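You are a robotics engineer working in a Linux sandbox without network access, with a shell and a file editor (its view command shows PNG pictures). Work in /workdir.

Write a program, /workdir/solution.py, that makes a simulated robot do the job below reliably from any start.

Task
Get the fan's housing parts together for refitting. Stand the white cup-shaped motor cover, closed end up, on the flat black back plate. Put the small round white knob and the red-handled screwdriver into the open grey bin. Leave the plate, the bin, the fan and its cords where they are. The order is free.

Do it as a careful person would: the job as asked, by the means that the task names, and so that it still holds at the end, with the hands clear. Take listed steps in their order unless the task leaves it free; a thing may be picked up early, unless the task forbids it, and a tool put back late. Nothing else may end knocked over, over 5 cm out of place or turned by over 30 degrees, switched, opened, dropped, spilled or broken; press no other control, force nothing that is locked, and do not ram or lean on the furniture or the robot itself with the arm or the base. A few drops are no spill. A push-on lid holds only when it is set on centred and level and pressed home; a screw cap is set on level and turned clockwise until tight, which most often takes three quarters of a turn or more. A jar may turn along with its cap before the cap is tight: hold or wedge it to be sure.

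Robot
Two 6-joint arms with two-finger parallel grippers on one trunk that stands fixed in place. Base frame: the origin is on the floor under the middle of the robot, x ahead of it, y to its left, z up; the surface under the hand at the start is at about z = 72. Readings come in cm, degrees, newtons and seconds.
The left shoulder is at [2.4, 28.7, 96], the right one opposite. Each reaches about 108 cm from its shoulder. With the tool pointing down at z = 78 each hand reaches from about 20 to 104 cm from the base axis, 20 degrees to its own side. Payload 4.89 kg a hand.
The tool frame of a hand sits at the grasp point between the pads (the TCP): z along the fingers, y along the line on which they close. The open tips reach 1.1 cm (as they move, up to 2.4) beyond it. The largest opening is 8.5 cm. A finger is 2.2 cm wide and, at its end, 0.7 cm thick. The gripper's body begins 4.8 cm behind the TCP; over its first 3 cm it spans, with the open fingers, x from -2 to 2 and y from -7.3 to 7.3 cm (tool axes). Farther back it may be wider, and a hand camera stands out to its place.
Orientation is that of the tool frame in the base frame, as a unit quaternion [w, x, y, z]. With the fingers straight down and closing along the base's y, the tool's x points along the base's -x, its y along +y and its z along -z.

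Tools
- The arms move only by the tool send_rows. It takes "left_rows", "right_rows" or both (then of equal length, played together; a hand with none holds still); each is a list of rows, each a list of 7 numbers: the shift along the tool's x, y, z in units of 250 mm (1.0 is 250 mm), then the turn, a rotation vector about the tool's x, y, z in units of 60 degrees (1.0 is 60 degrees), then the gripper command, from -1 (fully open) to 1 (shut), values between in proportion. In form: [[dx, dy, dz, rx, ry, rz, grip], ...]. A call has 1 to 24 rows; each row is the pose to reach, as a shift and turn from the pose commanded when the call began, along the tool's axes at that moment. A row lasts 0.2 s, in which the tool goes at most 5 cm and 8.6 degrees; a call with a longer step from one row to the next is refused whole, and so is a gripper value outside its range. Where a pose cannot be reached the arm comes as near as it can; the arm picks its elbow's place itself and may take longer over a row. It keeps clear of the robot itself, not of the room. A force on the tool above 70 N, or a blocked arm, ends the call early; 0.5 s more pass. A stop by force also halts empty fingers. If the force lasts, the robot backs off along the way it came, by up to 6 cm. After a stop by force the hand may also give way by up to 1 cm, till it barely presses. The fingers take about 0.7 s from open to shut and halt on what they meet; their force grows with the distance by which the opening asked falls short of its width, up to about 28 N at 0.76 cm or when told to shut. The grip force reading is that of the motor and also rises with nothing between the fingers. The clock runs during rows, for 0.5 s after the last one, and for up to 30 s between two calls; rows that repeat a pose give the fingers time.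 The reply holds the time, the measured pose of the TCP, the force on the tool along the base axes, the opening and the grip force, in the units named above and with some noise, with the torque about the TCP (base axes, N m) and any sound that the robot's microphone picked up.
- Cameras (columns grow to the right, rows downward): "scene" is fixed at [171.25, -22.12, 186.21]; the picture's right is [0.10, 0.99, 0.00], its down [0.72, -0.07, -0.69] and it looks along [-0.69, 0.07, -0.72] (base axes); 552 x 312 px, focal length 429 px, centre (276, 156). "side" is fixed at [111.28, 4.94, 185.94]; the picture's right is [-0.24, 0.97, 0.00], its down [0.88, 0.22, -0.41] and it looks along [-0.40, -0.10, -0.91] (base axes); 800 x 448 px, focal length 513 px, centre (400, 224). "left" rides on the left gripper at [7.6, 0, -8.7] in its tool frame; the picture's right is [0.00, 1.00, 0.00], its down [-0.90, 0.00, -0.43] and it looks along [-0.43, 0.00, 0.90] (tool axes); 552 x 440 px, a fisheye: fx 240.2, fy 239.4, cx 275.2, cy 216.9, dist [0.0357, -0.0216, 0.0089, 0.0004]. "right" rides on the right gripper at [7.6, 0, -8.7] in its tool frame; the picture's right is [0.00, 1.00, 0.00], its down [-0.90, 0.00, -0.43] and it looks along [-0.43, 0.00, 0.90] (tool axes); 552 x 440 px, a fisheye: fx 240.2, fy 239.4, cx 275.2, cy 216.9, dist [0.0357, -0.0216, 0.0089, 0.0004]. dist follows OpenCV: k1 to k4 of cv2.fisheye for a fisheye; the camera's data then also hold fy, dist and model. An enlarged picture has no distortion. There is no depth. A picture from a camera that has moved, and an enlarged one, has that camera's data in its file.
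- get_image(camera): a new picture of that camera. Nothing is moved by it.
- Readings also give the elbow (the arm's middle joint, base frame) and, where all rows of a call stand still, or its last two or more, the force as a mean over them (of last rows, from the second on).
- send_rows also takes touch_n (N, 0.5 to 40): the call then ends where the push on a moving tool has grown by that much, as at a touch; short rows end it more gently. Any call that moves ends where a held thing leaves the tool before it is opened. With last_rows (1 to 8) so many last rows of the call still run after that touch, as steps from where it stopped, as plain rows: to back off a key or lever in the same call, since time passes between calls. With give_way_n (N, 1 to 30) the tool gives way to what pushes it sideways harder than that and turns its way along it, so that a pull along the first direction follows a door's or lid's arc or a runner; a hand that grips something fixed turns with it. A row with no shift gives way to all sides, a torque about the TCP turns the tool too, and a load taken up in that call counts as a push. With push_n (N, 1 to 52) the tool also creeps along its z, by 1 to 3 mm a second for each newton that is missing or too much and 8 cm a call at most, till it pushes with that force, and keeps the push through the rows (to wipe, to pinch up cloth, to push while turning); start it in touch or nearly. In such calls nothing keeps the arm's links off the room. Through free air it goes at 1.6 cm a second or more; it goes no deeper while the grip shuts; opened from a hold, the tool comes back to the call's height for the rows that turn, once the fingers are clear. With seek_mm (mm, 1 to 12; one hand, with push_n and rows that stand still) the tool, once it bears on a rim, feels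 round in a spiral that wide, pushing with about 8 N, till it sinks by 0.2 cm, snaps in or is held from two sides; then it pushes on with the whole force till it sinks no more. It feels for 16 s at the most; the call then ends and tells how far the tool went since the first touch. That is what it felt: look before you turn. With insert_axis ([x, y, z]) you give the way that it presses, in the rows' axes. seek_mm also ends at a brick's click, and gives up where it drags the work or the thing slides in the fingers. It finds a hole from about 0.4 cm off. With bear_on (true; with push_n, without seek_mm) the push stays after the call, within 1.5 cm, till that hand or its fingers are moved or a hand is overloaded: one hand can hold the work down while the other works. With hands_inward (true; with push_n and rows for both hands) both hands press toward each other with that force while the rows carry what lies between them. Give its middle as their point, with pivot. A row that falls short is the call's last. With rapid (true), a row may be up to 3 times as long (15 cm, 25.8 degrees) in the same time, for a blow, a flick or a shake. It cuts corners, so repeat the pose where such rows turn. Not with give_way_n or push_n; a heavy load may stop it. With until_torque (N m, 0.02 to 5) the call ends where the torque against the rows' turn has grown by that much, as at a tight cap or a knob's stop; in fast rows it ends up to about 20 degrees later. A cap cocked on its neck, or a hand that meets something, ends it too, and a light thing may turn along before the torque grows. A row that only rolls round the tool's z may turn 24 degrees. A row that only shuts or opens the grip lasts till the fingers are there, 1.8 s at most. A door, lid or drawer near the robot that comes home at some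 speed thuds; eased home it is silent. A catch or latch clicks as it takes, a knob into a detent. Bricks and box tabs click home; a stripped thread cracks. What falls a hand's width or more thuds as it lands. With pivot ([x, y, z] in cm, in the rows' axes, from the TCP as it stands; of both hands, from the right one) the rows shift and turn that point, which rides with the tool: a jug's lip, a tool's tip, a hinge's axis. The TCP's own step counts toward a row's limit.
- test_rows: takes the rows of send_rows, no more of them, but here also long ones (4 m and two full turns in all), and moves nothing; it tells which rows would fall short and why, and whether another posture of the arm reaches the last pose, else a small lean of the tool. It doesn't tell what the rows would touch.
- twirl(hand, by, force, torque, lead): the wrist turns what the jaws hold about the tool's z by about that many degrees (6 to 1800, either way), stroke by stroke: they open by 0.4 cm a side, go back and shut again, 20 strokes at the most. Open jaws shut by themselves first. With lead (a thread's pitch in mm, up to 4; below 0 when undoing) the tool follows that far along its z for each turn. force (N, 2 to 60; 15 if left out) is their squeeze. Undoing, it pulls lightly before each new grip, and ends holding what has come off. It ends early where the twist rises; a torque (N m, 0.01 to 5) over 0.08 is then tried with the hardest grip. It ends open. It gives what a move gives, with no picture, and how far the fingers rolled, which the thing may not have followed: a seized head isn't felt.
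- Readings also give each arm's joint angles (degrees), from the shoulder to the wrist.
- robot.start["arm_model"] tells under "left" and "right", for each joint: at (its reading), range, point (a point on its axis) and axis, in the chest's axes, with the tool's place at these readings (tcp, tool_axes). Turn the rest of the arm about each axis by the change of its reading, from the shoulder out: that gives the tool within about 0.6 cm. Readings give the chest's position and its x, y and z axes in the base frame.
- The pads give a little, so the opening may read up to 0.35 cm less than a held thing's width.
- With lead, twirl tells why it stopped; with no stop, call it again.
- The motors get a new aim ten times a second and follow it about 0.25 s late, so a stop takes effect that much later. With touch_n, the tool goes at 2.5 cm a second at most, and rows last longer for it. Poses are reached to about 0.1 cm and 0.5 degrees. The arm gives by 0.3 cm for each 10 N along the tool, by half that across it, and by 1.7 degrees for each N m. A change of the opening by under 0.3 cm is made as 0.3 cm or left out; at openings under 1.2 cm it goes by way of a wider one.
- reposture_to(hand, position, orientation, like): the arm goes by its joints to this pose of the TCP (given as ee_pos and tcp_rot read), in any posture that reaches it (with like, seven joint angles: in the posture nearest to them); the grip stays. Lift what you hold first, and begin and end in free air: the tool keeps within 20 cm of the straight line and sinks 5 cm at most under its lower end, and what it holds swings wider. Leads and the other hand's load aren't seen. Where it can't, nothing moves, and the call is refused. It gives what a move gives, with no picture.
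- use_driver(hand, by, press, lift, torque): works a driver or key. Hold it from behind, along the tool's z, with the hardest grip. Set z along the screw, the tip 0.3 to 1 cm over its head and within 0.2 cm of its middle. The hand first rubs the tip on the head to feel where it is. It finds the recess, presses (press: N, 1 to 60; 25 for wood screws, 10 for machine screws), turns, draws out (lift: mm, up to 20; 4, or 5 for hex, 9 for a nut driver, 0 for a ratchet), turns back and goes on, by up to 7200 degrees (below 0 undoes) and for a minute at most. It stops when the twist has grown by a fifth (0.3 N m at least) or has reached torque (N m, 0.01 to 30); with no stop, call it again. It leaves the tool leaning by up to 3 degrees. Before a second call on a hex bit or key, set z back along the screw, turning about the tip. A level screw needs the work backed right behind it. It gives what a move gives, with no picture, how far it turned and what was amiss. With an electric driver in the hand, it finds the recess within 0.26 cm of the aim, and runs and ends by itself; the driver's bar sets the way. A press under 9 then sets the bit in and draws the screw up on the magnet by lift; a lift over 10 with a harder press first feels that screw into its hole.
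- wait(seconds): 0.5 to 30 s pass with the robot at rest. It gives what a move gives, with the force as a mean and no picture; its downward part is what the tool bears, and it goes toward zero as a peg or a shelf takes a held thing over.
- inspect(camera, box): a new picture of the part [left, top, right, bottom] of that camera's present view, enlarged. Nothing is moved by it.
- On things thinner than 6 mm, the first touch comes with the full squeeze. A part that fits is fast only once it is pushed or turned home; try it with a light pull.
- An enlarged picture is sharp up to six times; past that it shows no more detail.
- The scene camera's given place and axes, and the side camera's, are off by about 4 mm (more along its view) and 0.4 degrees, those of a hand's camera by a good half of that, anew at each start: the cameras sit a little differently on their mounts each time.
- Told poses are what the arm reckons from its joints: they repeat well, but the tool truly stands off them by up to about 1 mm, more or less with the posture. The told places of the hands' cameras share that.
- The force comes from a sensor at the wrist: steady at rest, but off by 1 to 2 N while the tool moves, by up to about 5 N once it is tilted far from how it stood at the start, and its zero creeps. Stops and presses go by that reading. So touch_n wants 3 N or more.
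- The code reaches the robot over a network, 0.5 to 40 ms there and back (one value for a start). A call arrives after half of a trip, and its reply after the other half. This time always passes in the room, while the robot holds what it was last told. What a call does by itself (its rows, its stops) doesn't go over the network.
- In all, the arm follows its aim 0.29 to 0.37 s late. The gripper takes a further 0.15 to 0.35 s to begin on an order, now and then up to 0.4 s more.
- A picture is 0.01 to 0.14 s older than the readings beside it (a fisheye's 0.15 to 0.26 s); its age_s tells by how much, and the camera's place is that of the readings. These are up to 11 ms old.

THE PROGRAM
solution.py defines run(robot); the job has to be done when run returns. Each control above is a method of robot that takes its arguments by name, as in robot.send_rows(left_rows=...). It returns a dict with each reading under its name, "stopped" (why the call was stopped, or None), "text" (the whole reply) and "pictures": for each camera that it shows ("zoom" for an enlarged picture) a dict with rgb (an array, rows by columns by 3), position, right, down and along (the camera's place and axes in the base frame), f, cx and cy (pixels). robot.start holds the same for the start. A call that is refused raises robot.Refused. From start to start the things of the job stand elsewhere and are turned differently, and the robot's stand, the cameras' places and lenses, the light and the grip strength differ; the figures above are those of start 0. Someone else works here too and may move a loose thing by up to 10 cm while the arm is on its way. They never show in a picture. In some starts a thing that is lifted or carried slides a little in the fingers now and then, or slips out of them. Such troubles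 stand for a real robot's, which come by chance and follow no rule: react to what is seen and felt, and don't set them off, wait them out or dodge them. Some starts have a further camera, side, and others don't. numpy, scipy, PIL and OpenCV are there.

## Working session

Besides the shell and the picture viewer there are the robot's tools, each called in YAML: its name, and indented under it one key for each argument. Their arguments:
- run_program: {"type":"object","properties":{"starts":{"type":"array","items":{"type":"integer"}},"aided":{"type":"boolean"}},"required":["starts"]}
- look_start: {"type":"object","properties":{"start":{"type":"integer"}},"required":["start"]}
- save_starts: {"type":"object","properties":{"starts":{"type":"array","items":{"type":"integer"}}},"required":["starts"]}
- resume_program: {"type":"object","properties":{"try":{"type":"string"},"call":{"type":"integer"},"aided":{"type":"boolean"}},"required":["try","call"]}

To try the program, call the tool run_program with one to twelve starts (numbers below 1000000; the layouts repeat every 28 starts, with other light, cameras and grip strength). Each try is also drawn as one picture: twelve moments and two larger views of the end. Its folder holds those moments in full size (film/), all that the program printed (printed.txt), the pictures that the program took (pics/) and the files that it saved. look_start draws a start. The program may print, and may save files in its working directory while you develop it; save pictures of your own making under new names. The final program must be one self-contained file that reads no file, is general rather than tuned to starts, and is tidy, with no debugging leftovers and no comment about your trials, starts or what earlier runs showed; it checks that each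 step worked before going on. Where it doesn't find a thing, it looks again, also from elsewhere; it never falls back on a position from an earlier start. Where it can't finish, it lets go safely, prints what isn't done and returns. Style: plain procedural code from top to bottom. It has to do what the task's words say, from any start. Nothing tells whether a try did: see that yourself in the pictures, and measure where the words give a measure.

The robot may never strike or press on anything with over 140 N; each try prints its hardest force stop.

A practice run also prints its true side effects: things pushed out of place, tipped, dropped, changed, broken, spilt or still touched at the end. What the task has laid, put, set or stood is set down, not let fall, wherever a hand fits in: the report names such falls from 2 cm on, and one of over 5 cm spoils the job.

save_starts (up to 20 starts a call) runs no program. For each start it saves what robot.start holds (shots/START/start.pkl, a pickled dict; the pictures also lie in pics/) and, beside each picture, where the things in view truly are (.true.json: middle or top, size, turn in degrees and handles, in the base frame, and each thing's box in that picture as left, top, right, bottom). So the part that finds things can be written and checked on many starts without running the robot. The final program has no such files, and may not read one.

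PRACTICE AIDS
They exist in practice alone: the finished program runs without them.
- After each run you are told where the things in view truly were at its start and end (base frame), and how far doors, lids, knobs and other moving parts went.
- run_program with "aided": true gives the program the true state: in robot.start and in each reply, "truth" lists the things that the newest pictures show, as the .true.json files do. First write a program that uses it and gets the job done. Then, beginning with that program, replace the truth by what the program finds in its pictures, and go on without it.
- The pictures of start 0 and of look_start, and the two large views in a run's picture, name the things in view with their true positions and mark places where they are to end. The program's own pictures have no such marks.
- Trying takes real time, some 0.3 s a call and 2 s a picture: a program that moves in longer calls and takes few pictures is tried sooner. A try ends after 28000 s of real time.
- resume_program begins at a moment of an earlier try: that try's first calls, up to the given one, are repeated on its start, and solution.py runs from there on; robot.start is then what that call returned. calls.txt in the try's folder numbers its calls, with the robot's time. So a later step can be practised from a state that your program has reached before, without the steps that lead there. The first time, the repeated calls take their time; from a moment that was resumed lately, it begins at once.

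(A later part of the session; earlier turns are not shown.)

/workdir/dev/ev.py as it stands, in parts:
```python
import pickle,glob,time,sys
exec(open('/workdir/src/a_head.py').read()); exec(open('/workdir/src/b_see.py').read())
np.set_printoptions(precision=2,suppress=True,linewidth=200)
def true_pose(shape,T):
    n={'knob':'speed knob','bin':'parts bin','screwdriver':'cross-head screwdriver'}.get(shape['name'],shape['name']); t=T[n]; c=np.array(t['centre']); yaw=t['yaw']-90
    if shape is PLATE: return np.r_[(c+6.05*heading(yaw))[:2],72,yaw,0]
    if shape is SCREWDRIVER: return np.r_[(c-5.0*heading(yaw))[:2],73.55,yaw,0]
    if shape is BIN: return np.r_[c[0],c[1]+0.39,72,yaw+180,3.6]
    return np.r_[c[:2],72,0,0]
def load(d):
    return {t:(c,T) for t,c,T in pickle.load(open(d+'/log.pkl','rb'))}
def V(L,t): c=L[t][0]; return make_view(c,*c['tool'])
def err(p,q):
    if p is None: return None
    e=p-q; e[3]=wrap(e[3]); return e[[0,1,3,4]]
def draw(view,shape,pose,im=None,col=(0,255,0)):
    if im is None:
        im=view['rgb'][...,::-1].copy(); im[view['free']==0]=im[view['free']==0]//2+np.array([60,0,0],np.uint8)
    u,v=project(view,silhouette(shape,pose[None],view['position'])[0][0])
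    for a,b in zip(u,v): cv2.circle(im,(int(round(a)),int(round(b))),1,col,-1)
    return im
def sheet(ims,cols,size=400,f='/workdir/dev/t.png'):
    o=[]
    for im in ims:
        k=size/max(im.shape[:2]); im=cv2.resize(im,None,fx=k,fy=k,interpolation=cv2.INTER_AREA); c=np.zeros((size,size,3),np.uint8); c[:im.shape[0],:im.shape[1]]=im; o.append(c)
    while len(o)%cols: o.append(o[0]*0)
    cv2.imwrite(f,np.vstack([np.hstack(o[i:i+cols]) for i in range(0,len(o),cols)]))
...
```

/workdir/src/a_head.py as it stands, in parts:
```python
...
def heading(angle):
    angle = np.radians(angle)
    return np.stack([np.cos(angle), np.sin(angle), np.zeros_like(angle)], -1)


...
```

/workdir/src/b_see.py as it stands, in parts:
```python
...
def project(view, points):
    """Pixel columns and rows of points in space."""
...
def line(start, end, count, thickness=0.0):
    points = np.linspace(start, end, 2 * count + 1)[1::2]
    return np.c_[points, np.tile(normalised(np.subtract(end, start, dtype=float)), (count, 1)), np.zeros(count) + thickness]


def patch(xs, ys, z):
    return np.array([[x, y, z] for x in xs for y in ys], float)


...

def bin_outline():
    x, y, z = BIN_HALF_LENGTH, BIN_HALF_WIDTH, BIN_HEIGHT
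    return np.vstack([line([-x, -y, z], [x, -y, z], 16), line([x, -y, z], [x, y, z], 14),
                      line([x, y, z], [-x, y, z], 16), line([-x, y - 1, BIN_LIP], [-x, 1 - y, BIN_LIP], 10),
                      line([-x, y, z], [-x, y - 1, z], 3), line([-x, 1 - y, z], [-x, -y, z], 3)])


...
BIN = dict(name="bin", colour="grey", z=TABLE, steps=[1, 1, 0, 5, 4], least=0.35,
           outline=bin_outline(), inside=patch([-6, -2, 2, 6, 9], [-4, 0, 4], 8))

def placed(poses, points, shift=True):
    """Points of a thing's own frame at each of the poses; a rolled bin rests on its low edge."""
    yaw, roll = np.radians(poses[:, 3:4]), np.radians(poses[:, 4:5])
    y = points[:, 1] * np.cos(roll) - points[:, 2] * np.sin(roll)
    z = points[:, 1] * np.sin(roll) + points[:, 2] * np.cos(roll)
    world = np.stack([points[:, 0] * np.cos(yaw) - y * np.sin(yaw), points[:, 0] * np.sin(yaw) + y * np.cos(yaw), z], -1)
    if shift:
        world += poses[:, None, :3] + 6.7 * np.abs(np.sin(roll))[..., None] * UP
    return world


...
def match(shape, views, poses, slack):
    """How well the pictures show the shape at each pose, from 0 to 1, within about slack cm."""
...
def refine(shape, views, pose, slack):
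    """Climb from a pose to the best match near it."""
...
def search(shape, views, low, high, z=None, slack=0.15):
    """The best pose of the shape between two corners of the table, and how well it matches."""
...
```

```bash
cd /workdir && cat > dev/t1.py <<'E'
exec(open('/workdir/dev/ev.py').read().split("if __name__")[0])
def pads(y0=4.25,y1=4.9,tip=1.1,L=3.75):
    parts=[]
    for s in(1,-1):
        parts+=[line([1.1,s*y0,tip],[1.1,s*y1,tip],4),line([1.1,s*y0,tip],[-1.1,s*y0,tip],8),line([-1.1,s*y0,tip],[-1.1,s*y0,tip-L],10),line([1.1,s*y1,tip],[1.1,s*y1,0.2],3)]
    return np.vstack(parts)
F=dict(colour='black',steps=[1,1,1,0,0],outline=pads(),inside=np.array([[0,4.25,-1],[0,-4.25,-1.]]))
def toolview(c,R):
    v=dict(c,edges={},position=np.array([7.6,0,-8.72]),right=R.T@c['right'],down=R.T@c['down'],along=R.T@c['along'])
    v['free']=np.ones(c['rgb'].shape[:2],np.float32); v['black']=v['free']; return v
def fit(v):
    g=np.arange(-0.8,0.81,0.1); poses=np.stack(np.meshgrid(g,g,g,[0],[0],indexing='ij'),-1).reshape(-1,5)
    p=poses[match(F,[v],poses,0.08).argmax()]
    return refine(F,[v],p,0.04)
if __name__=='__main__':
    ims=[];P=[]
    for s in range(28):
        r=pickle.load(open(f'shots/{s}/start.pkl','rb'))
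        for h in('left','right'):
            c=r['pictures'][h]; q=r[h+'_tcp_rot']; R=Rotation.from_quat([*q[1:],q[0]]).as_matrix(); v=toolview(c,R)
            p,sc=fit(v); P.append([*p[:3],sc])
            if s<4:
                im=cv2.resize(c['rgb'][...,::-1],None,fx=4,fy=4,interpolation=cv2.INTER_CUBIC)
                for a,b in zip(*project(v,placed(p[None],F['outline'][:,:3])[0])): cv2.circle(im,(int(a*4+1.5),int(b*4+1.5)),2,(0,0,255),-1)
                ims.append(np.hstack([im[960:1400,500:900],im[960:1400,1300:1700]]))
    P=np.array(P); print(P.T,P.mean(0),P.std(0))
    cv2.imwrite('dev/t.png',np.vstack([np.hstack(ims[i:i+2]) for i in range(0,8,2)]))
    for d in sorted(glob.glob('runs/010_*')):
        L=load(d); print(d,*[fit(toolview(L[t][0],L[t][0]['tool'][1]))[0][:3] for t in('R1','R2','bin','knob20','knob9','plate','L1','L2','cover22','cover13')])
E
python dev/t1.py
```

```text
[[ 0.1  -0.08  0.14  0.04  0.19  0.17  0.5   0.08  0.14 -0.18  0.13  0.08  0.03 -0.11 -0.23  0.09 -0.08  0.25  0.03  0.22  0.09  0.22 -0.15  0.17  0.08  0.01 -0.13 -0.16  0.32  0.22  0.01  0.05
   0.09  0.15  0.14 -0.2   0.41 -0.06 -0.01  0.12  0.21  0.1   0.3  -0.06  0.26 -0.13 -0.17  0.17  0.09  0.26  0.12  0.23  0.12  0.32  0.04  0.1 ]
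 [-0.11 -0.03 -0.02  0.08  0.12 -0.22 -0.26 -0.18  0.12 -0.08 -0.02  0.08  0.21 -0.22  0.07 -0.3   0.07 -0.    0.05  0.12  0.16  0.15  0.06  0.26 -0.1  -0.01  0.16  0.21 -0.02  0.11 -0.05  0.02
  -0.21  0.02 -0.13  0.16  0.16 -0.18  0.05  0.01 -0.18 -0.04 -0.12  0.11 -0.12 -0.27  0.02 -0.14  0.02  0.32  0.03 -0.18 -0.09 -0.01  0.04 -0.32]
 [-0.45  0.37  0.08 -0.42  0.23 -0.52 -0.75  0.05 -0.51  0.29 -0.29  0.14 -0.15 -0.1   0.21  0.13 -0.33 -0.14 -0.16 -0.12 -0.24 -0.78 -0.1  -0.26 -0.26 -0.23 -0.18 -0.32 -0.71 -0.3  -0.    0.07
   0.17 -0.33 -0.05 -0.03 -0.68 -0.14  0.2  -0.23 -0.2  -0.45 -0.26 -0.09 -0.22  0.04  0.09 -0.2  -0.41  0.02  0.01 -0.52 -0.13 -0.11 -0.19  0.06]
 [ 0.59  0.62  0.66  0.54  0.66  0.54  0.61  0.58  0.6   0.62  0.59  0.59  0.61  0.6   0.6   0.58  0.57  0.63  0.61  0.59  0.61  0.47  0.64  0.55  0.63  0.6   0.56  0.52  0.64  0.53  0.63  0.61
   0.61  0.62  0.56  0.52  0.57  0.57  0.62  0.59  0.61  0.56  0.61  0.61  0.62  0.49  0.6   0.61  0.64  0.6   0.61  0.67  0.6   0.63  0.6   0.54]] [ 0.09 -0.01 -0.17  0.59] [0.16 0.15 0.26 0.04]
runs/010_start31 [ 0.31 -0.12 -0.43] [ 0.34 -0.12 -0.2 ] [ 0.34 -0.13 -0.22] [ 0.31 -0.15 -0.26] [ 0.33 -0.16 -0.23] [ 0.3  -0.12 -0.42] [ 0.13  0.07 -0.28] [ 0.13  0.06 -0.27] [ 0.14  0.04 -0.29] [ 0.12  0.04 -0.29]
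runs/010_start32 [0.05 0.04 0.06] [0.04 0.04 0.05] [0.02 0.04 0.02] [0.02 0.03 0.04] [-0.02  0.04 -0.22] [0.03 0.05 0.04] [ 0.12 -0.15 -0.43] [ 0.11 -0.16 -0.42] [-0.58  0.19  0.22] [ 0.12 -0.14 -0.42]
runs/010_start35 [-0.    0.09 -0.01] [0.03 0.09 0.22] [0.03 0.07 0.21] [0.02 0.1  0.22] [0.03 0.11 0.22] [0.06 0.1  0.23] [ 0.12 -0.2  -0.44] [ 0.13 -0.18 -0.4 ] [ 0.11 -0.19 -0.44] [ 0.13 -0.19 -0.42]
runs/010_start36 [-0.25 -0.01 -0.46] [-0.24  0.01 -0.44] [-0.25  0.01 -0.47] [-0.28 -0.02 -0.45] [-0.3  -0.   -0.73] [-0.24 -0.   -0.47] [ 0.18  0.12 -0.43] [ 0.14  0.13 -0.43] [ 0.14  0.1  -0.42] [ 0.16  0.09 -0.41]
runs/010_start37 [ 0.04  0.03 -0.17] [ 0.05  0.05 -0.14] [ 0.01  0.01 -0.11] [ 0.03 -0.    0.02] [-0.    0.07 -0.2 ] [ 0.04  0.04 -0.19] [-0.04 -0.14  0.09] [-0.01 -0.13  0.29] [-0.09 -0.11  0.1 ] [-0.08 -0.11  0.11]
runs/010_start38 [-0.   -0.16  0.08] [-0.01 -0.18  0.07] [ 0.01 -0.19  0.09] [-0.01 -0.17  0.04] [-0.02 -0.16  0.05] [-0.   -0.19  0.07] [ 0.4  -0.3  -0.11] [ 0.37 -0.32 -0.1 ] [ 0.37 -0.29 -0.16] [ 0.37 -0.31 -0.16]
```

View /workdir/dev/t.png

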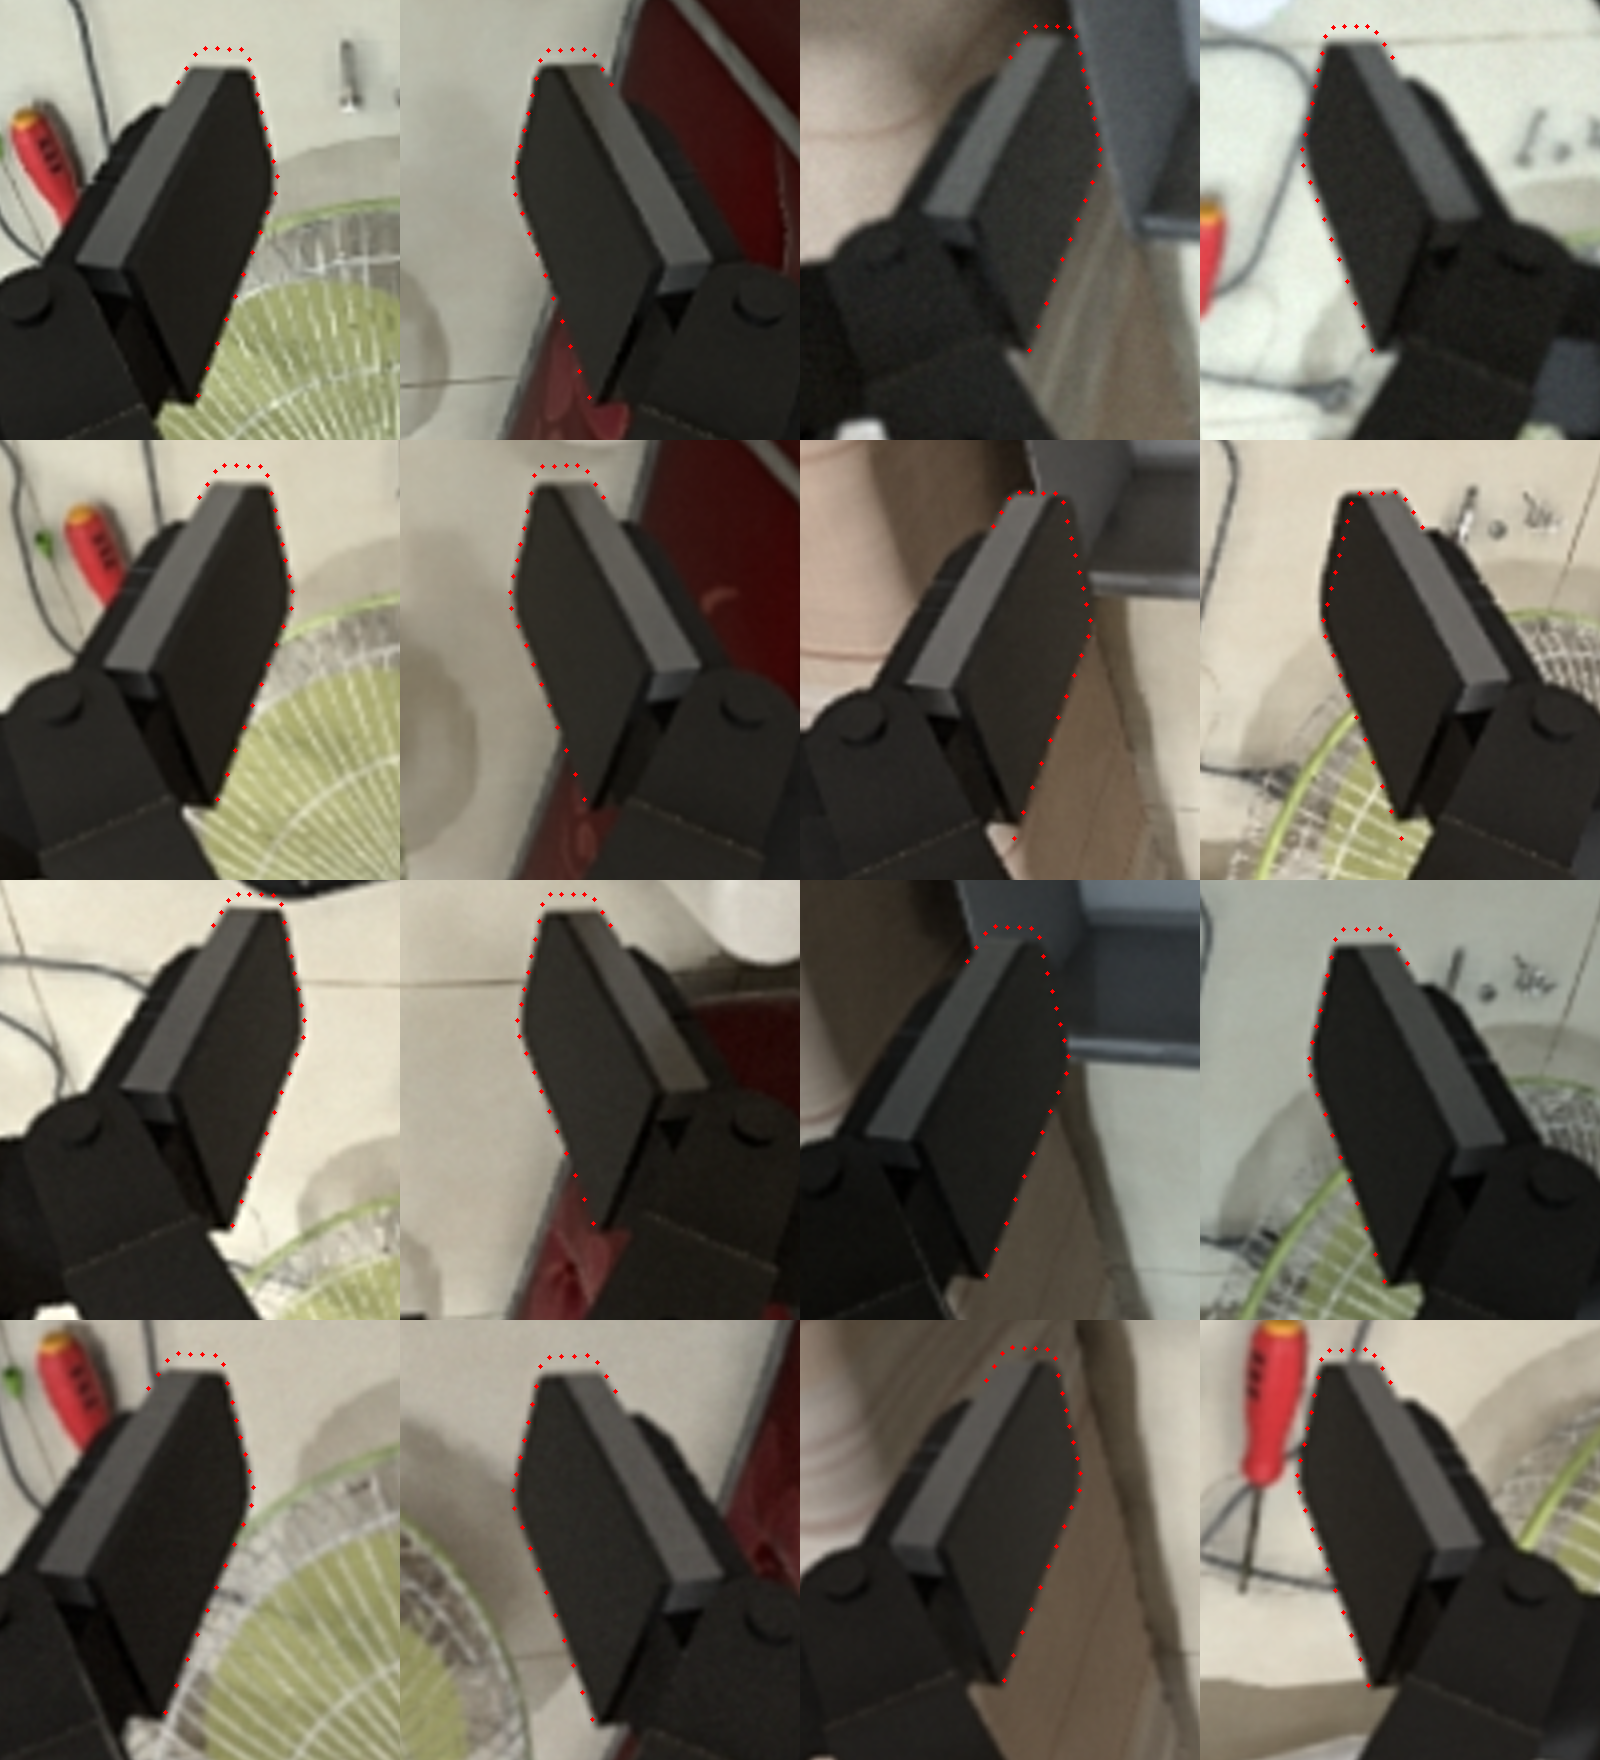

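```bash
cd /workdir && cat > dev/t2.py <<'E'
exec(open('/workdir/dev/t1.py').read().split("if __name__")[0])
from scipy.optimize import minimize
def pads(xn,xf,tip,y0,y1,px,pz,py):
    parts=[]
    for s in(1,-1):
        parts+=[line([xn,s*y0,tip],[xn,s*y1,tip],6),line([xn,s*y0,tip],[xf,s*y0,tip],8),line([xf,s*y0,tip],[xf,s*y0,tip-3.6],10),line([xn,s*y1,tip],[xn,s*y1,0.2],3)]
    return np.vstack(parts)
Vs=[]
for s in range(28):
    r=pickle.load(open(f'shots/{s}/start.pkl','rb'))
    for h in('left','right'):
        c=r['pictures'][h]; q=r[h+'_tcp_rot']; R=Rotation.from_quat([*q[1:],q[0]]).as_matrix(); Vs.append(toolview(c,R))
x=np.array([1.0,-1.1,0.95,4.25,4.9,0,0,0])
for it in range(4):
    F['outline']=pads(*x); R=[fit(v) for v in Vs]; P=np.array([r[0] for r in R]); print(x,P.mean(0),P.std(0),np.mean([r[1] for r in R]),np.min([r[1] for r in R]))
    P[:,:3]-=P[:,:3].mean(0)
    def cost(y):
        F['outline']=pads(*y,0,0,0); return -np.mean([match(F,[v],p[None],0.08 if it<2 else 0.04)[0] for v,p in zip(Vs,P)])
    x[:5]=minimize(cost,x[:5],method='Nelder-Mead',options=dict(initial_simplex=np.vstack([x[:5],x[:5]+0.1*np.eye(5)]),xatol=0.005,fatol=1e-4)).x
F['outline']=pads(*x); print(x)
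for d in sorted(glob.glob('runs/010_*')):
    L=load(d); print(d,*[fit(toolview(L[t][0],L[t][0]['tool'][1]))[0][:3] for t in('R1','R2','bin','knob20','knob9','plate','L1','L2','cover22','cover13')])
E
time python dev/t2.py
```

```text
Traceback (most recent call last):
  File "/workdir/dev/t2.py", line 1, in <module>
    exec(open('/workdir/dev/t1.py').read().split("if __name__")[0])
    ~~~~^^^^^^^^^^^^^^^^^^^^^^^^^^^^^^^^^^^^^^^^^^^^^^^^^^^^^^^^^^^
  File "<string>", line 1
    exec(open('/workdir/dev/ev.py').read().split("
                                                 ^
SyntaxError: unterminated string literal (detected at line 1)

real	0m0.032s
user	0m0.018s
sys	0m0.013s
```

```bash
cd /workdir && sed -i '1s/.*/exec(open("\/workdir\/dev\/t1.py").read().split("\\nif __name__")[0])/' dev/t2.py && time python dev/t2.py
```

```text
[ 1.   -1.1   0.95  4.25  4.9   0.    0.    0.  ] [ 0.09 -0.01 -0.08  0.    0.  ] [0.15 0.14 0.27 0.   0.  ] 0.6492856694373728 0.5528836802277945
[ 1.   -0.94  0.95  4.23  5.03  0.    0.    0.  ] [ 0.   -0.01  0.    0.    0.  ] [0.15 0.15 0.27 0.   0.  ] 0.7749361184489076 0.6230963131906725
[ 1.   -0.94  0.94  4.23  5.02  0.    0.    0.  ] [-0.   -0.01  0.    0.    0.  ] [0.15 0.15 0.27 0.   0.  ] 0.7747891259308225 0.6224044747955296
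[ 0.99 -0.96  0.97  4.24  5.04  0.    0.    0.  ] [-0.   -0.01 -0.    0.    0.  ] [0.15 0.15 0.27 0.   0.  ] 0.7752622936993893 0.6240563610249467
[ 0.98 -0.97  0.98  4.24  5.05  0.    0.    0.  ]
runs/010_start31 [ 0.26 -0.12 -0.12] [ 0.25 -0.12 -0.13] [ 0.26 -0.13 -0.11] [ 0.22 -0.15 -0.14] [ 0.24 -0.16 -0.1 ] [ 0.25 -0.12 -0.14] [0.08 0.07 0.08] [0.06 0.06 0.12] [0.06 0.04 0.12] [0.06 0.05 0.08]
runs/010_start32 [-0.08  0.04  0.2 ] [-0.07  0.04  0.14] [-0.07  0.05  0.16] [-0.09  0.03  0.15] [-0.08  0.05  0.14] [-0.07  0.05  0.13] [ 0.03 -0.14 -0.32] [ 0.01 -0.16 -0.28] [ 0.02 -0.14 -0.33] [ 0.01 -0.14 -0.33]
runs/010_start35 [-0.06  0.08  0.31] [-0.07  0.09  0.29] [-0.06  0.07  0.29] [-0.09  0.09  0.36] [-0.06  0.11  0.35] [-0.05  0.1   0.32] [ 0.02 -0.2  -0.33] [ 0.02 -0.18 -0.32] [ 0.01 -0.19 -0.35] [ 0.03 -0.18 -0.33]
runs/010_start36 [-0.35 -0.01 -0.35] [-0.35  0.01 -0.35] [-0.34 -0.   -0.35] [-0.37 -0.01 -0.37] [-0.37 -0.02 -0.38] [-0.36 -0.01 -0.36] [ 0.06  0.12 -0.31] [ 0.06  0.14 -0.29] [ 0.02  0.11 -0.35] [ 0.04  0.09 -0.31]
runs/010_start37 [-0.02  0.02  0.16] [-0.01  0.04  0.14] [-0.02  0.02  0.13] [-0.06 -0.    0.12] [-0.05  0.04  0.15] [-0.01  0.03  0.14] [-0.1  -0.13  0.43] [-0.09 -0.13  0.44] [-0.13 -0.13  0.41] [-0.12 -0.12  0.41]
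runs/010_start38 [-0.1  -0.17  0.2 ] [-0.11 -0.19  0.19] [-0.1  -0.19  0.17] [-0.14 -0.17  0.11] [-0.14 -0.16  0.1 ] [-0.11 -0.2   0.18] [ 0.29 -0.3  -0.01] [ 0.28 -0.32  0.01] [ 0.26 -0.29 -0.04] [ 0.26 -0.31 -0.03]
real	0m25.512s
user	0m23.583s
sys	0m2.528s
```

```bash
cd /workdir && python - <<'E'
s=open('src/b_see.py').read()
s=s.replace('''def placed(poses''','''PADS = dict(colour="free", steps=[1, 1, 1, 0, 0], outline=pad_outline(), inside=patch([0], [-4.25, 4.25], -1))


def placed(poses''').replace('''

PADS = dict''','''
PADS = dict''').replace("\n\n\nPADS","\nPADS").replace("\n\nPADS","\nPADS")
s=s.replace('''def bin_outline():''','''def pad_outline():
    corners = np.array([[1, 5.05, 0.2], [1, 5.05, 1], [1, 4.25, 1], [-1, 4.25, 1], [-1, 4.25, -2.6]])
    return np.vstack([line(a * [1, side, 1], b * [1, side, 1], count)
                      for side in (1, -1) for a, b, count in zip(corners, corners[1:], (3, 6, 8, 10))])


def bin_outline():''')
s+='''

def camera_shift(picture, tcp, axes):
    """How far a hand camera sits off its stated place, in the tool frame, judged by the open pads."""
    view = dict(picture, edges={}, free=np.ones(picture["rgb"].shape[:2], np.float32))
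    view.update({key: axes.T @ picture[key] for key in ("right", "down", "along")}, position=axes.T @ (picture["position"] - tcp))
    steps = np.arange(-1.0, 1.01, 0.1)
    poses = np.stack(np.meshgrid(steps, steps, steps, [0], [0], indexing="ij"), -1).reshape(-1, 5)
    pose, score = refine(PADS, [view], poses[match(PADS, [view], poses, 0.08).argmax()], 0.04)
    return -pose[:3] if score > 0.4 else np.zeros(3)
'''
open('src/b_see.py','w').write(s)
s=open('dev/ev.py').read()
s=s.replace('''    return {t:(c,T) for t,c,T in pickle.load(open(d+'/log.pkl','rb'))}''','''    L={t:(c,T) for t,c,T in pickle.load(open(d+'/log.pkl','rb'))}
    sh={h:camera_shift(L[h+'1'][0],*L[h+'1'][0]['tool'][:2]) for h in 'LR'}
    for t,(c,T) in L.items():
        if c.get('tool'): c['position']=c['position']+c['tool'][1]@sh['L' if t[0]=='L' or t.startswith('cover') else 'R']
    return L''')
open('dev/ev.py','w').write(s)
E
python dev/ev.py; python - <<'E'
import pickle
L=pickle.load(open('/workdir/runs/010_start31/log.pkl','rb'))
for k,v in L[-1][2].items(): print(v)
E
```

```text
bin R1 0.9s 0.69[-0.14 -1.83 0.1 -8.2] 0.66[-0.19 -1.08 -0.1 -3.8] 0.59[-0.45 -1.44 -0.6 -6.4] 0.64[0.03 -1.39 -0.4 -6.4] 0.64[-0.49 -1.69 0.3 -7.7] 0.69[-0.39 -1.40 -0.1 -4.8]
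bin bin 0.5s 0.58[-0.11 -2.02 0.3 -9.7] 0.50[0.04 0.59 0.6 2.4] 0.51[0.04 -1.74 -0.1 -9.2] 0.59[-0.35 -1.89 0.3 -10.0] 0.56[-0.40 -2.05 0.3 -9.8] 0.59[-0.49 -2.19 0.1 -10.6]
bin binz 0.5s 0.61[-0.15 -1.82 0.3 -8.6] 0.58[-0.16 0.83 0.2 3.6] 0.56[4.01 0.33 -179.9 -7.3] 0.57[-0.27 -2.09 0.1 -11.5] 0.62[-0.32 -1.79 0.3 -8.3] 0.61[-0.44 -1.94 0.3 -9.3]
screw R2 0.2s 0.76[0.18 -0.25 -0.2] 0.76[0.29 0.04 0.1] 0.78[-0.11 -0.08 -0.6] 0.76[0.02 0.05 -0.5] 0.77[-0.13 -0.34 -0.2] 0.77[-0.26 -0.30 -0.2]
screw sd17 0.2s 0.67[0.07 -0.03 -0.1] 0.63[-0.01 0.01 0.2] 0.70[-0.10 -0.06 -0.2] 0.62[-0.06 0.10 -0.1] 0.67[-0.07 -0.16 -0.2] 0.63[-0.15 -0.20 -0.2]
screw sd8 0.2s 0.59[-0.11 0.01 -0.1] 0.55[-0.20 0.02 0.2] 0.63[-0.16 -0.03 -0.1] 0.57[-0.20 0.11 -0.1] 0.60[-0.27 -0.11 -0.2] 0.56[-0.25 -0.11 -0.2]
screw sd8z 0.3s 0.56[-0.09 0.06 -0.2] 0.54[-0.20 0.10 0.0] 0.60[-0.16 0.03 -0.1] 0.53[-0.16 0.15 -0.1] 0.58[-0.25 -0.06 -0.1] 0.51[-0.25 -0.06 -0.2]
knob R1 0.2s 0.78[0.11 -0.22] 0.76[0.01 -0.07] 0.77[-0.12 -0.04] 0.78[-0.10 0.06] 0.61[-0.39 -0.26] 0.71[-0.20 -0.40]
knob knob20 0.1s 0.69[-0.24 0.01] 0.78[0.01 -0.07] 0.71[-0.11 -0.04] 0.76[-0.21 -0.07] 0.79[-0.21 -0.21] 0.72[-0.20 -0.12]
knob knob9 0.1s 0.52[-0.11 0.13] 0.55[0.05 0.05] 0.54[-0.06 0.10] 0.55[-0.11 -0.07] 0.70[-0.06 -0.25] 0.52[-0.11 -0.05]
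knob knob9z 0.3s 0.49[-0.06 0.10] 0.57[0.10 -0.22] 0.51[-0.05 0.02] 0.56[-0.07 -0.19] 0.66[-0.06 -0.29] 0.50[-0.06 -0.41]
back  L1 0.4s 0.72[-0.28 0.02 -0.1] 0.75[-0.10 -0.09 -0.7] 0.68[-0.69 0.21 -0.2] 0.73[-0.07 0.06 0.1] 0.77[-0.23 -0.05 -0.2] 0.73[-0.08 0.15 -0.8]
back  plate 0.2s 0.69[-0.15 -0.11 -1.1] 0.74[0.14 0.05 0.1] 0.68[-0.16 -0.04 -1.0] 0.76[-0.15 0.06 -0.1] 0.67[-0.15 -0.24 -1.1] 0.74[-0.15 -0.29 0.3]
back  platez 0.2s 0.75[-0.04 -0.10 0.8] 0.75[0.20 0.10 -0.5] 0.75[-0.11 0.01 0.1] 0.80[-0.09 0.11 -0.5] 0.78[-0.11 -0.15 -0.9] 0.80[-0.08 -0.20 0.3]
motor L1 L2 0.8s 0.61[-0.34 -0.26] 0.59[-0.39 -0.35] 0.55[-0.66 -0.01] 0.69[-0.36 -0.35] 0.58[-0.14 -0.24] 0.56[-0.46 -0.24]
motor cover22 0.2s 0.47[-0.24 -0.15] 0.53[-0.21 0.09] 0.50[-0.04 0.34] 0.46[-0.45 -0.20] 0.57[0.14 0.04] 0.50[-0.10 -0.21]
motor cover13 0.2s 0.53[0.01 -0.04] 0.57[-0.20 0.12] 0.52[-0.02 7.05] 0.52[-0.11 -0.06] 0.55[0.18 0.05] 0.53[-0.09 -0.18]
motor cover13z 0.2s 0.56[0.07 -0.10] 0.62[-0.19 0.10] 0.49[0.06 7.04] 0.46[-0.11 -0.15] 0.57[0.19 0.00] 0.55[-0.01 -0.25]
{'name': 'motor cover', 'centre': [59.0, 43.3, 79.3], 'size': [11.8, 11.5, 14.6], 'yaw': 30.0, 'tilt': 0, 'foot_top_z': [72.0, 86.5]}
{'name': 'back plate', 'centre': [50.8, 5.6, 72.4], 'size': [13.4, 25.5, 0.9], 'yaw': 34.0, 'tilt': 0, 'foot_top_z': [72.0, 72.9]}
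{'name': 'speed knob', 'centre': [53.6, -22.6, 73.7], 'size': [6.2, 6.2, 3.5], 'yaw': -173.0, 'tilt': 0, 'foot_top_z': [72.0, 75.5], 'handles': [[53.6, -22.6, 74.8]]}
{'name': 'parts bin', 'centre': [57.4, -35.1, 78.7], 'size': [15.0, 23.5, 12.5], 'yaw': -89.0, 'tilt': 4, 'foot_top_z': [72.0, 85.4], 'handles': [[46.0, -35.4, 78.9]]}
{'name': 'cross-head screwdriver', 'centre': [87.5, -14.4, 73.3], 'size': [3.1, 3.1, 21.8], 'yaw': 93.0, 'tilt': 93, 'foot_top_z': [71.2, 75.4]}
{'name': 'pivot bolt', 'centre': [73.3, 8.9, 72.5], 'size': [1.5, 1.3, 4.6], 'yaw': -93.0, 'tilt': 94, 'foot_top_z': [71.7, 73.3]}
{'name': 'front guard', 'centre': [94.3, 12.9, 93.0], 'size': [43.9, 44.8, 7.8], 'yaw': 18.0, 'tilt': 39, 'foot_top_z': [71.3, 114.8]}
{'name': 'swing cord toggle', 'centre': [81.1, -20.0, 72.5], 'size': [1.4, 1.4, 2.0], 'yaw': -98.0, 'tilt': 81, 'foot_top_z': [71.4, 73.6]}
{'name': 'mains cord', 'centre': [85.0, -17.8, 73.1], 'corners': [[111.6, -24.8, 83.0], [99.5, -4.1, 72.9], [66.2, -10.3, 72.3], [66.0, -27.1, 73.1]], 'top_z': 83.1}
{'name': 'speed pull cord', 'centre': [98.7, -16.6, 73.8], 'corners': [[113.0, -25.7, 85.0], [89.2, -7.5, 72.1], [86.4, -11.6, 72.7], [113.0, -25.7, 85.0]], 'top_z': 85.7}
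{'name': 'swing pull cord', 'centre': [100.7, -20.9, 75.0], 'corners': [[111.5, -21.2, 79.9], [82.1, -20.2, 72.3], [82.1, -20.2, 72.3], [112.3, -25.7, 84.1]], 'top_z': 84.8}
{'name': 'fan plug', 'centre': [100.6, -0.8, 72.9], 'size': [3.6, 1.8, 6.3], 'yaw': -19.0, 'tilt': 90, 'foot_top_z': [72.0, 73.8]}
{'name': 'speed cord toggle', 'centre': [104.0, -22.1, 72.5], 'size': [1.4, 1.4, 2.0], 'yaw': 79.0, 'tilt': 81, 'foot_top_z': [71.4, 73.6]}
{'name': 'pivot nut', 'centre': [75.0, 12.1, 72.3], 'size': [1.5, 1.3, 0.6], 'yaw': -70.0, 'tilt': 0, 'foot_top_z': [72.0, 72.6]}
{'name': 'fan base', 'centre': [110.8, -14.3, 85.4], 'moves': 'turns', 'axis': [0.47, 0.33, 0.82], 'pivot': [107.0, 2.0, 81.1], 'now': 0.0, 'shut_open': [-8.0, 25.0]}
{'name': 'fan rotor', 'centre': [96.5, 12.8, 89.9], 'moves': 'turns', 'axis': [0.6, -0.17, -0.78], 'pivot': [96.3, 12.9, 90.2], 'now': 0.0, 'shut_open': [0.0, 360.0]}
{'name': 'plate screw', 'centre': [74.0, 14.7, 72.2], 'size': [0.7, 0.7, 1.4], 'yaw': 88.0, 'tilt': 81, 'foot_top_z': [71.8, 72.7]}
{'name': 'swivel neck', 'centre': [106.1, 3.6, 81.0], 'moves': 'turns', 'axis': [-0.11, 0.95, -0.29], 'pivot': [105.0, 10.4, 78.9], 'now': -24.6, 'shut_open': [-40.0, 40.0]}
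```

```bash
cd /workdir && cat > dev/t2.py <<'E'
exec(open('/workdir/dev/ev.py').read().split("\nif __name__")[0])
from scipy.optimize import minimize
D=sorted(glob.glob('runs/010_*')); Ls=[load(d) for d in D]
def opt(shape,make,x,tags,skip=(),free=None,slacks=(0.3,0.15,0.1)):
    data=[([V(L,t) for t in tags],true_pose(shape,L[tags[0]][1])) for i,L in enumerate(Ls) if i not in skip]
    x=np.array(x,float)
    for sl in slacks:
        def cost(y):
            shape.update(make(*y)); return -np.mean([match(shape,[v],q[None],sl)[0] for vs,q in data for v in vs])
        for it in range(3):
            for i in range(len(x)):
                ds=np.arange(-4,5)*sl/3; cs=[cost(x+np.eye(len(x))[i]*d) for d in ds]; x[i]+=ds[np.argmin(cs)]
        print(shape['name'],sl,x,-cost(x))
    return x
def mkbin(xf,xb,y,z,xl,zl,ff,fb,fy):
    return dict(outline=np.vstack([line([xf,-y,z],[xb,-y,z],16),line([xb,-y,z],[xb,y,z],14),line([xb,y,z],[xf,y,z],16),line([xl,y-1,zl],[xl,1-y,zl],10),
      line([xf,y,z],[xf,y-1,z],3),line([xf,1-y,z],[xf,-y,z],3),
      line([ff,-fy,.4],[fb,-fy,.4],10),line([fb,-fy,.4],[fb,fy,.4],8),line([fb,fy,.4],[ff,fy,.4],10),line([ff,fy,.4],[ff,-fy,.4],8)]))
if __name__=='__main__':
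    x=opt(BIN,mkbin,[-11.6,11.75,7.5,12.5,-11.7,6.7,-10.8,10.3,6.5],['binz','bin','R1','R2'])
    ims=[]
    for L in Ls:
        v=V(L,'binz'); q=true_pose(BIN,L['binz'][1]); p,s=search(BIN,[v],q[:2]-12,q[:2]+12)
        print(err(p,q),s)
        im=draw(v,BIN,q); im=draw(v,BIN,p,im,(0,0,255)); ims.append(im)
    sheet(ims,3,600)
E
time python dev/t2.py
```

```text
bin 0.3 [-11.7   11.55   7.5   12.6  -11.8    6.2  -11.     9.7    6.9 ] 0.6188836684783278
bin 0.15 [-11.75  11.4    7.4   12.75 -11.85   6.4  -11.     9.65   6.9 ] 0.567934013716038
bin 0.1 [-11.78  11.43   7.33  12.65 -11.85   6.47 -11.03   9.62   6.9 ] 0.5530009445591838
[ 0.18  0.02  0.56 -0.3 ] 0.7566257519804449
[0.21 0.34 0.44 0.6 ] 0.6198786992585305
[-0.04  0.21  0.06  0.95] 0.6746203586331851
[0.04 0.29 0.38 0.2 ] 0.7635020098135912
[-0.04 -0.01  0.44 -0.45] 0.7595693792704316
[-0.05 -0.09  0.25  0.6 ] 0.7211735771470903
real	0m12.570s
user	0m12.160s
sys	0m0.768s
```

View /workdir/dev/t.png

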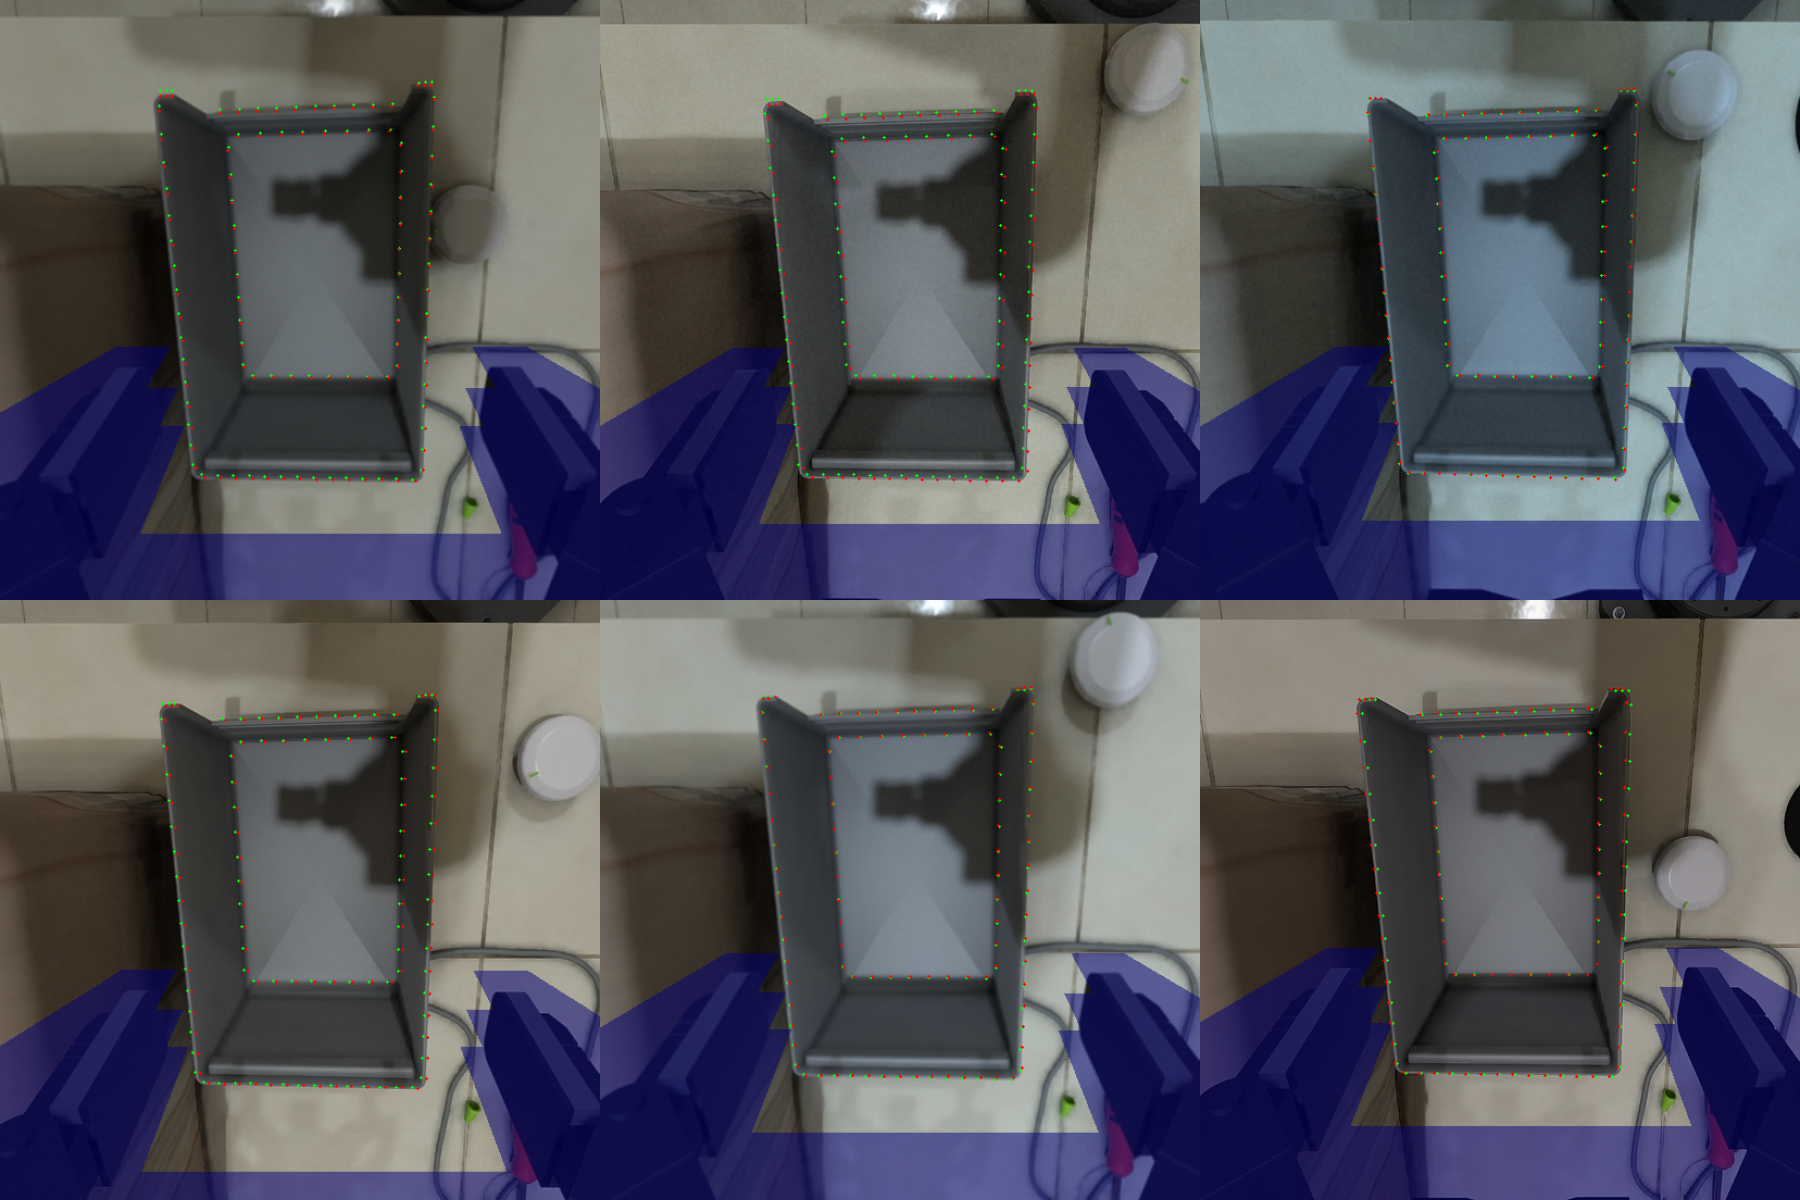

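```bash
cd /workdir && cat > dev/t3.py <<'E'
exec(open('/workdir/dev/t2.py').read().split("\nif __name__")[0])
def mkplate(wide,narrow,length,z,x0):
    side = 90 + math.degrees(math.asin((wide - narrow) / length))
    a, b = wide * heading(side) + [x0,0,z], narrow * heading(side) + [-length+x0, 0, z]
    return dict(outline=np.vstack([arc(x0, wide, z, -side, side, 20), line(a, b, 10), arc(x0-length, narrow, z, side, 360 - side, 12), line(b * [1, -1, 1], a * [1, -1, 1], 10)]))
opt(PLATE,mkplate,[6.7,4.6,14.2,0.4,0],['platez','plate','L1','R1'])
opt(KNOB,lambda r,z,t:dict(outline=arc(0,r,z,0,360,48,t)),[2.75,2.4,0.35],['R1','knob20','knob9','knob9z','bin'])
opt(COVER,lambda r,z,t,a,b:dict(outline=arc(0,r,z,0,360,64,t),wall=(a,b)),[4.1,13.5,1.1,5.25,5.8],['cover22','L1','L2'])
ims=[]
for sh,t in((PLATE,'platez'),(KNOB,'knob9z'),(COVER,'L2'),(SCREWDRIVER,'sd8z')):
  for L in Ls[:5]:
    v=V(L,t); q=true_pose(sh,L[t][1]); p,s=search(sh,[v],q[:2]-12,q[:2]+12)
    print(err(p,q),s)
    im=draw(v,sh,q); im=draw(v,sh,p,im,(0,0,255))
    if sh is COVER:
        a,b=project(v,q[:3]+7*UP); a=int(np.clip(a,80,470)); b=int(np.clip(b,80,360)); im=im[b-80:b+80,a-80:a+80]
    ims.append(im)
sheet(ims,5,400)
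E
time python dev/t3.py
```

```text
back plate 0.3 [ 6.7  4.5 14.4  0.1  0. ] 0.7548261307059541
back plate 0.15 [ 6.75  4.4  14.5   0.    0.  ] 0.6765623678681226
back plate 0.1 [ 6.75  4.4  14.5   0.    0.  ] 0.6551606645903908
knob 0.3 [2.75 2.6  0.35] 0.5576610322160837
knob 0.15 [2.75 2.65 0.35] 0.5258006112560651
knob 0.1 [2.75 2.65 0.35] 0.49538800801322097
motor cover 0.3 [ 3.8  13.3   1.1   5.05  5.9 ] 0.5909704136640916
motor cover 0.15 [ 3.9  13.1   1.15  5.2   5.9 ] 0.5350534090499188
motor cover 0.1 [ 3.9  13.1   1.15  5.2   5.9 ] 0.5287833478203655
[ 0.06 -0.1   0.06  0.  ] 0.8531219423414974
[ 0.34  0.16 -0.12  0.  ] 0.7324305801995196
[-0.07  0.02 -0.5   0.  ] 0.8107982743299706
[-0.04  0.15  0.12  0.  ] 0.8492400510420386
[-0.05 -0.09 -0.12  0.  ] 0.9114518231541852
[-0.08  0.14  0.    0.  ] 0.585720481365818
[0.06 0.05 0.   0.  ] 0.6344289615701798
[-0.04  0.1   0.    0.  ] 0.6126473046009365
[-0.05  0.    0.    0.  ] 0.6376277036619304
[-0.08 -0.18  0.    0.  ] 0.7216404546012685
[-0.01 -0.04  0.    0.  ] 0.67249126263632
[-0.2  -0.02  0.    0.  ] 0.6983924236386585
[-0.41  0.09  0.    0.  ] 0.6640038073022911
[-0.11  0.02  0.    0.  ] 0.7086671605152841
[-0.27 -0.09  0.    0.  ] 0.7573760002688541
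[-0.1   0.09 -0.2   0.  ] 0.5589330069038341
[-0.21  0.09  0.2   0.  ] 0.5379988082577646
[-0.15  0.04 -0.2   0.  ] 0.6014524065643302
[-0.16  0.14 -0.1   0.  ] 0.5321360678353032
[-0.24 -0.05 -0.2   0.  ] 0.5769750520921487
real	0m18.222s
user	0m17.700s
sys	0m0.796s
```

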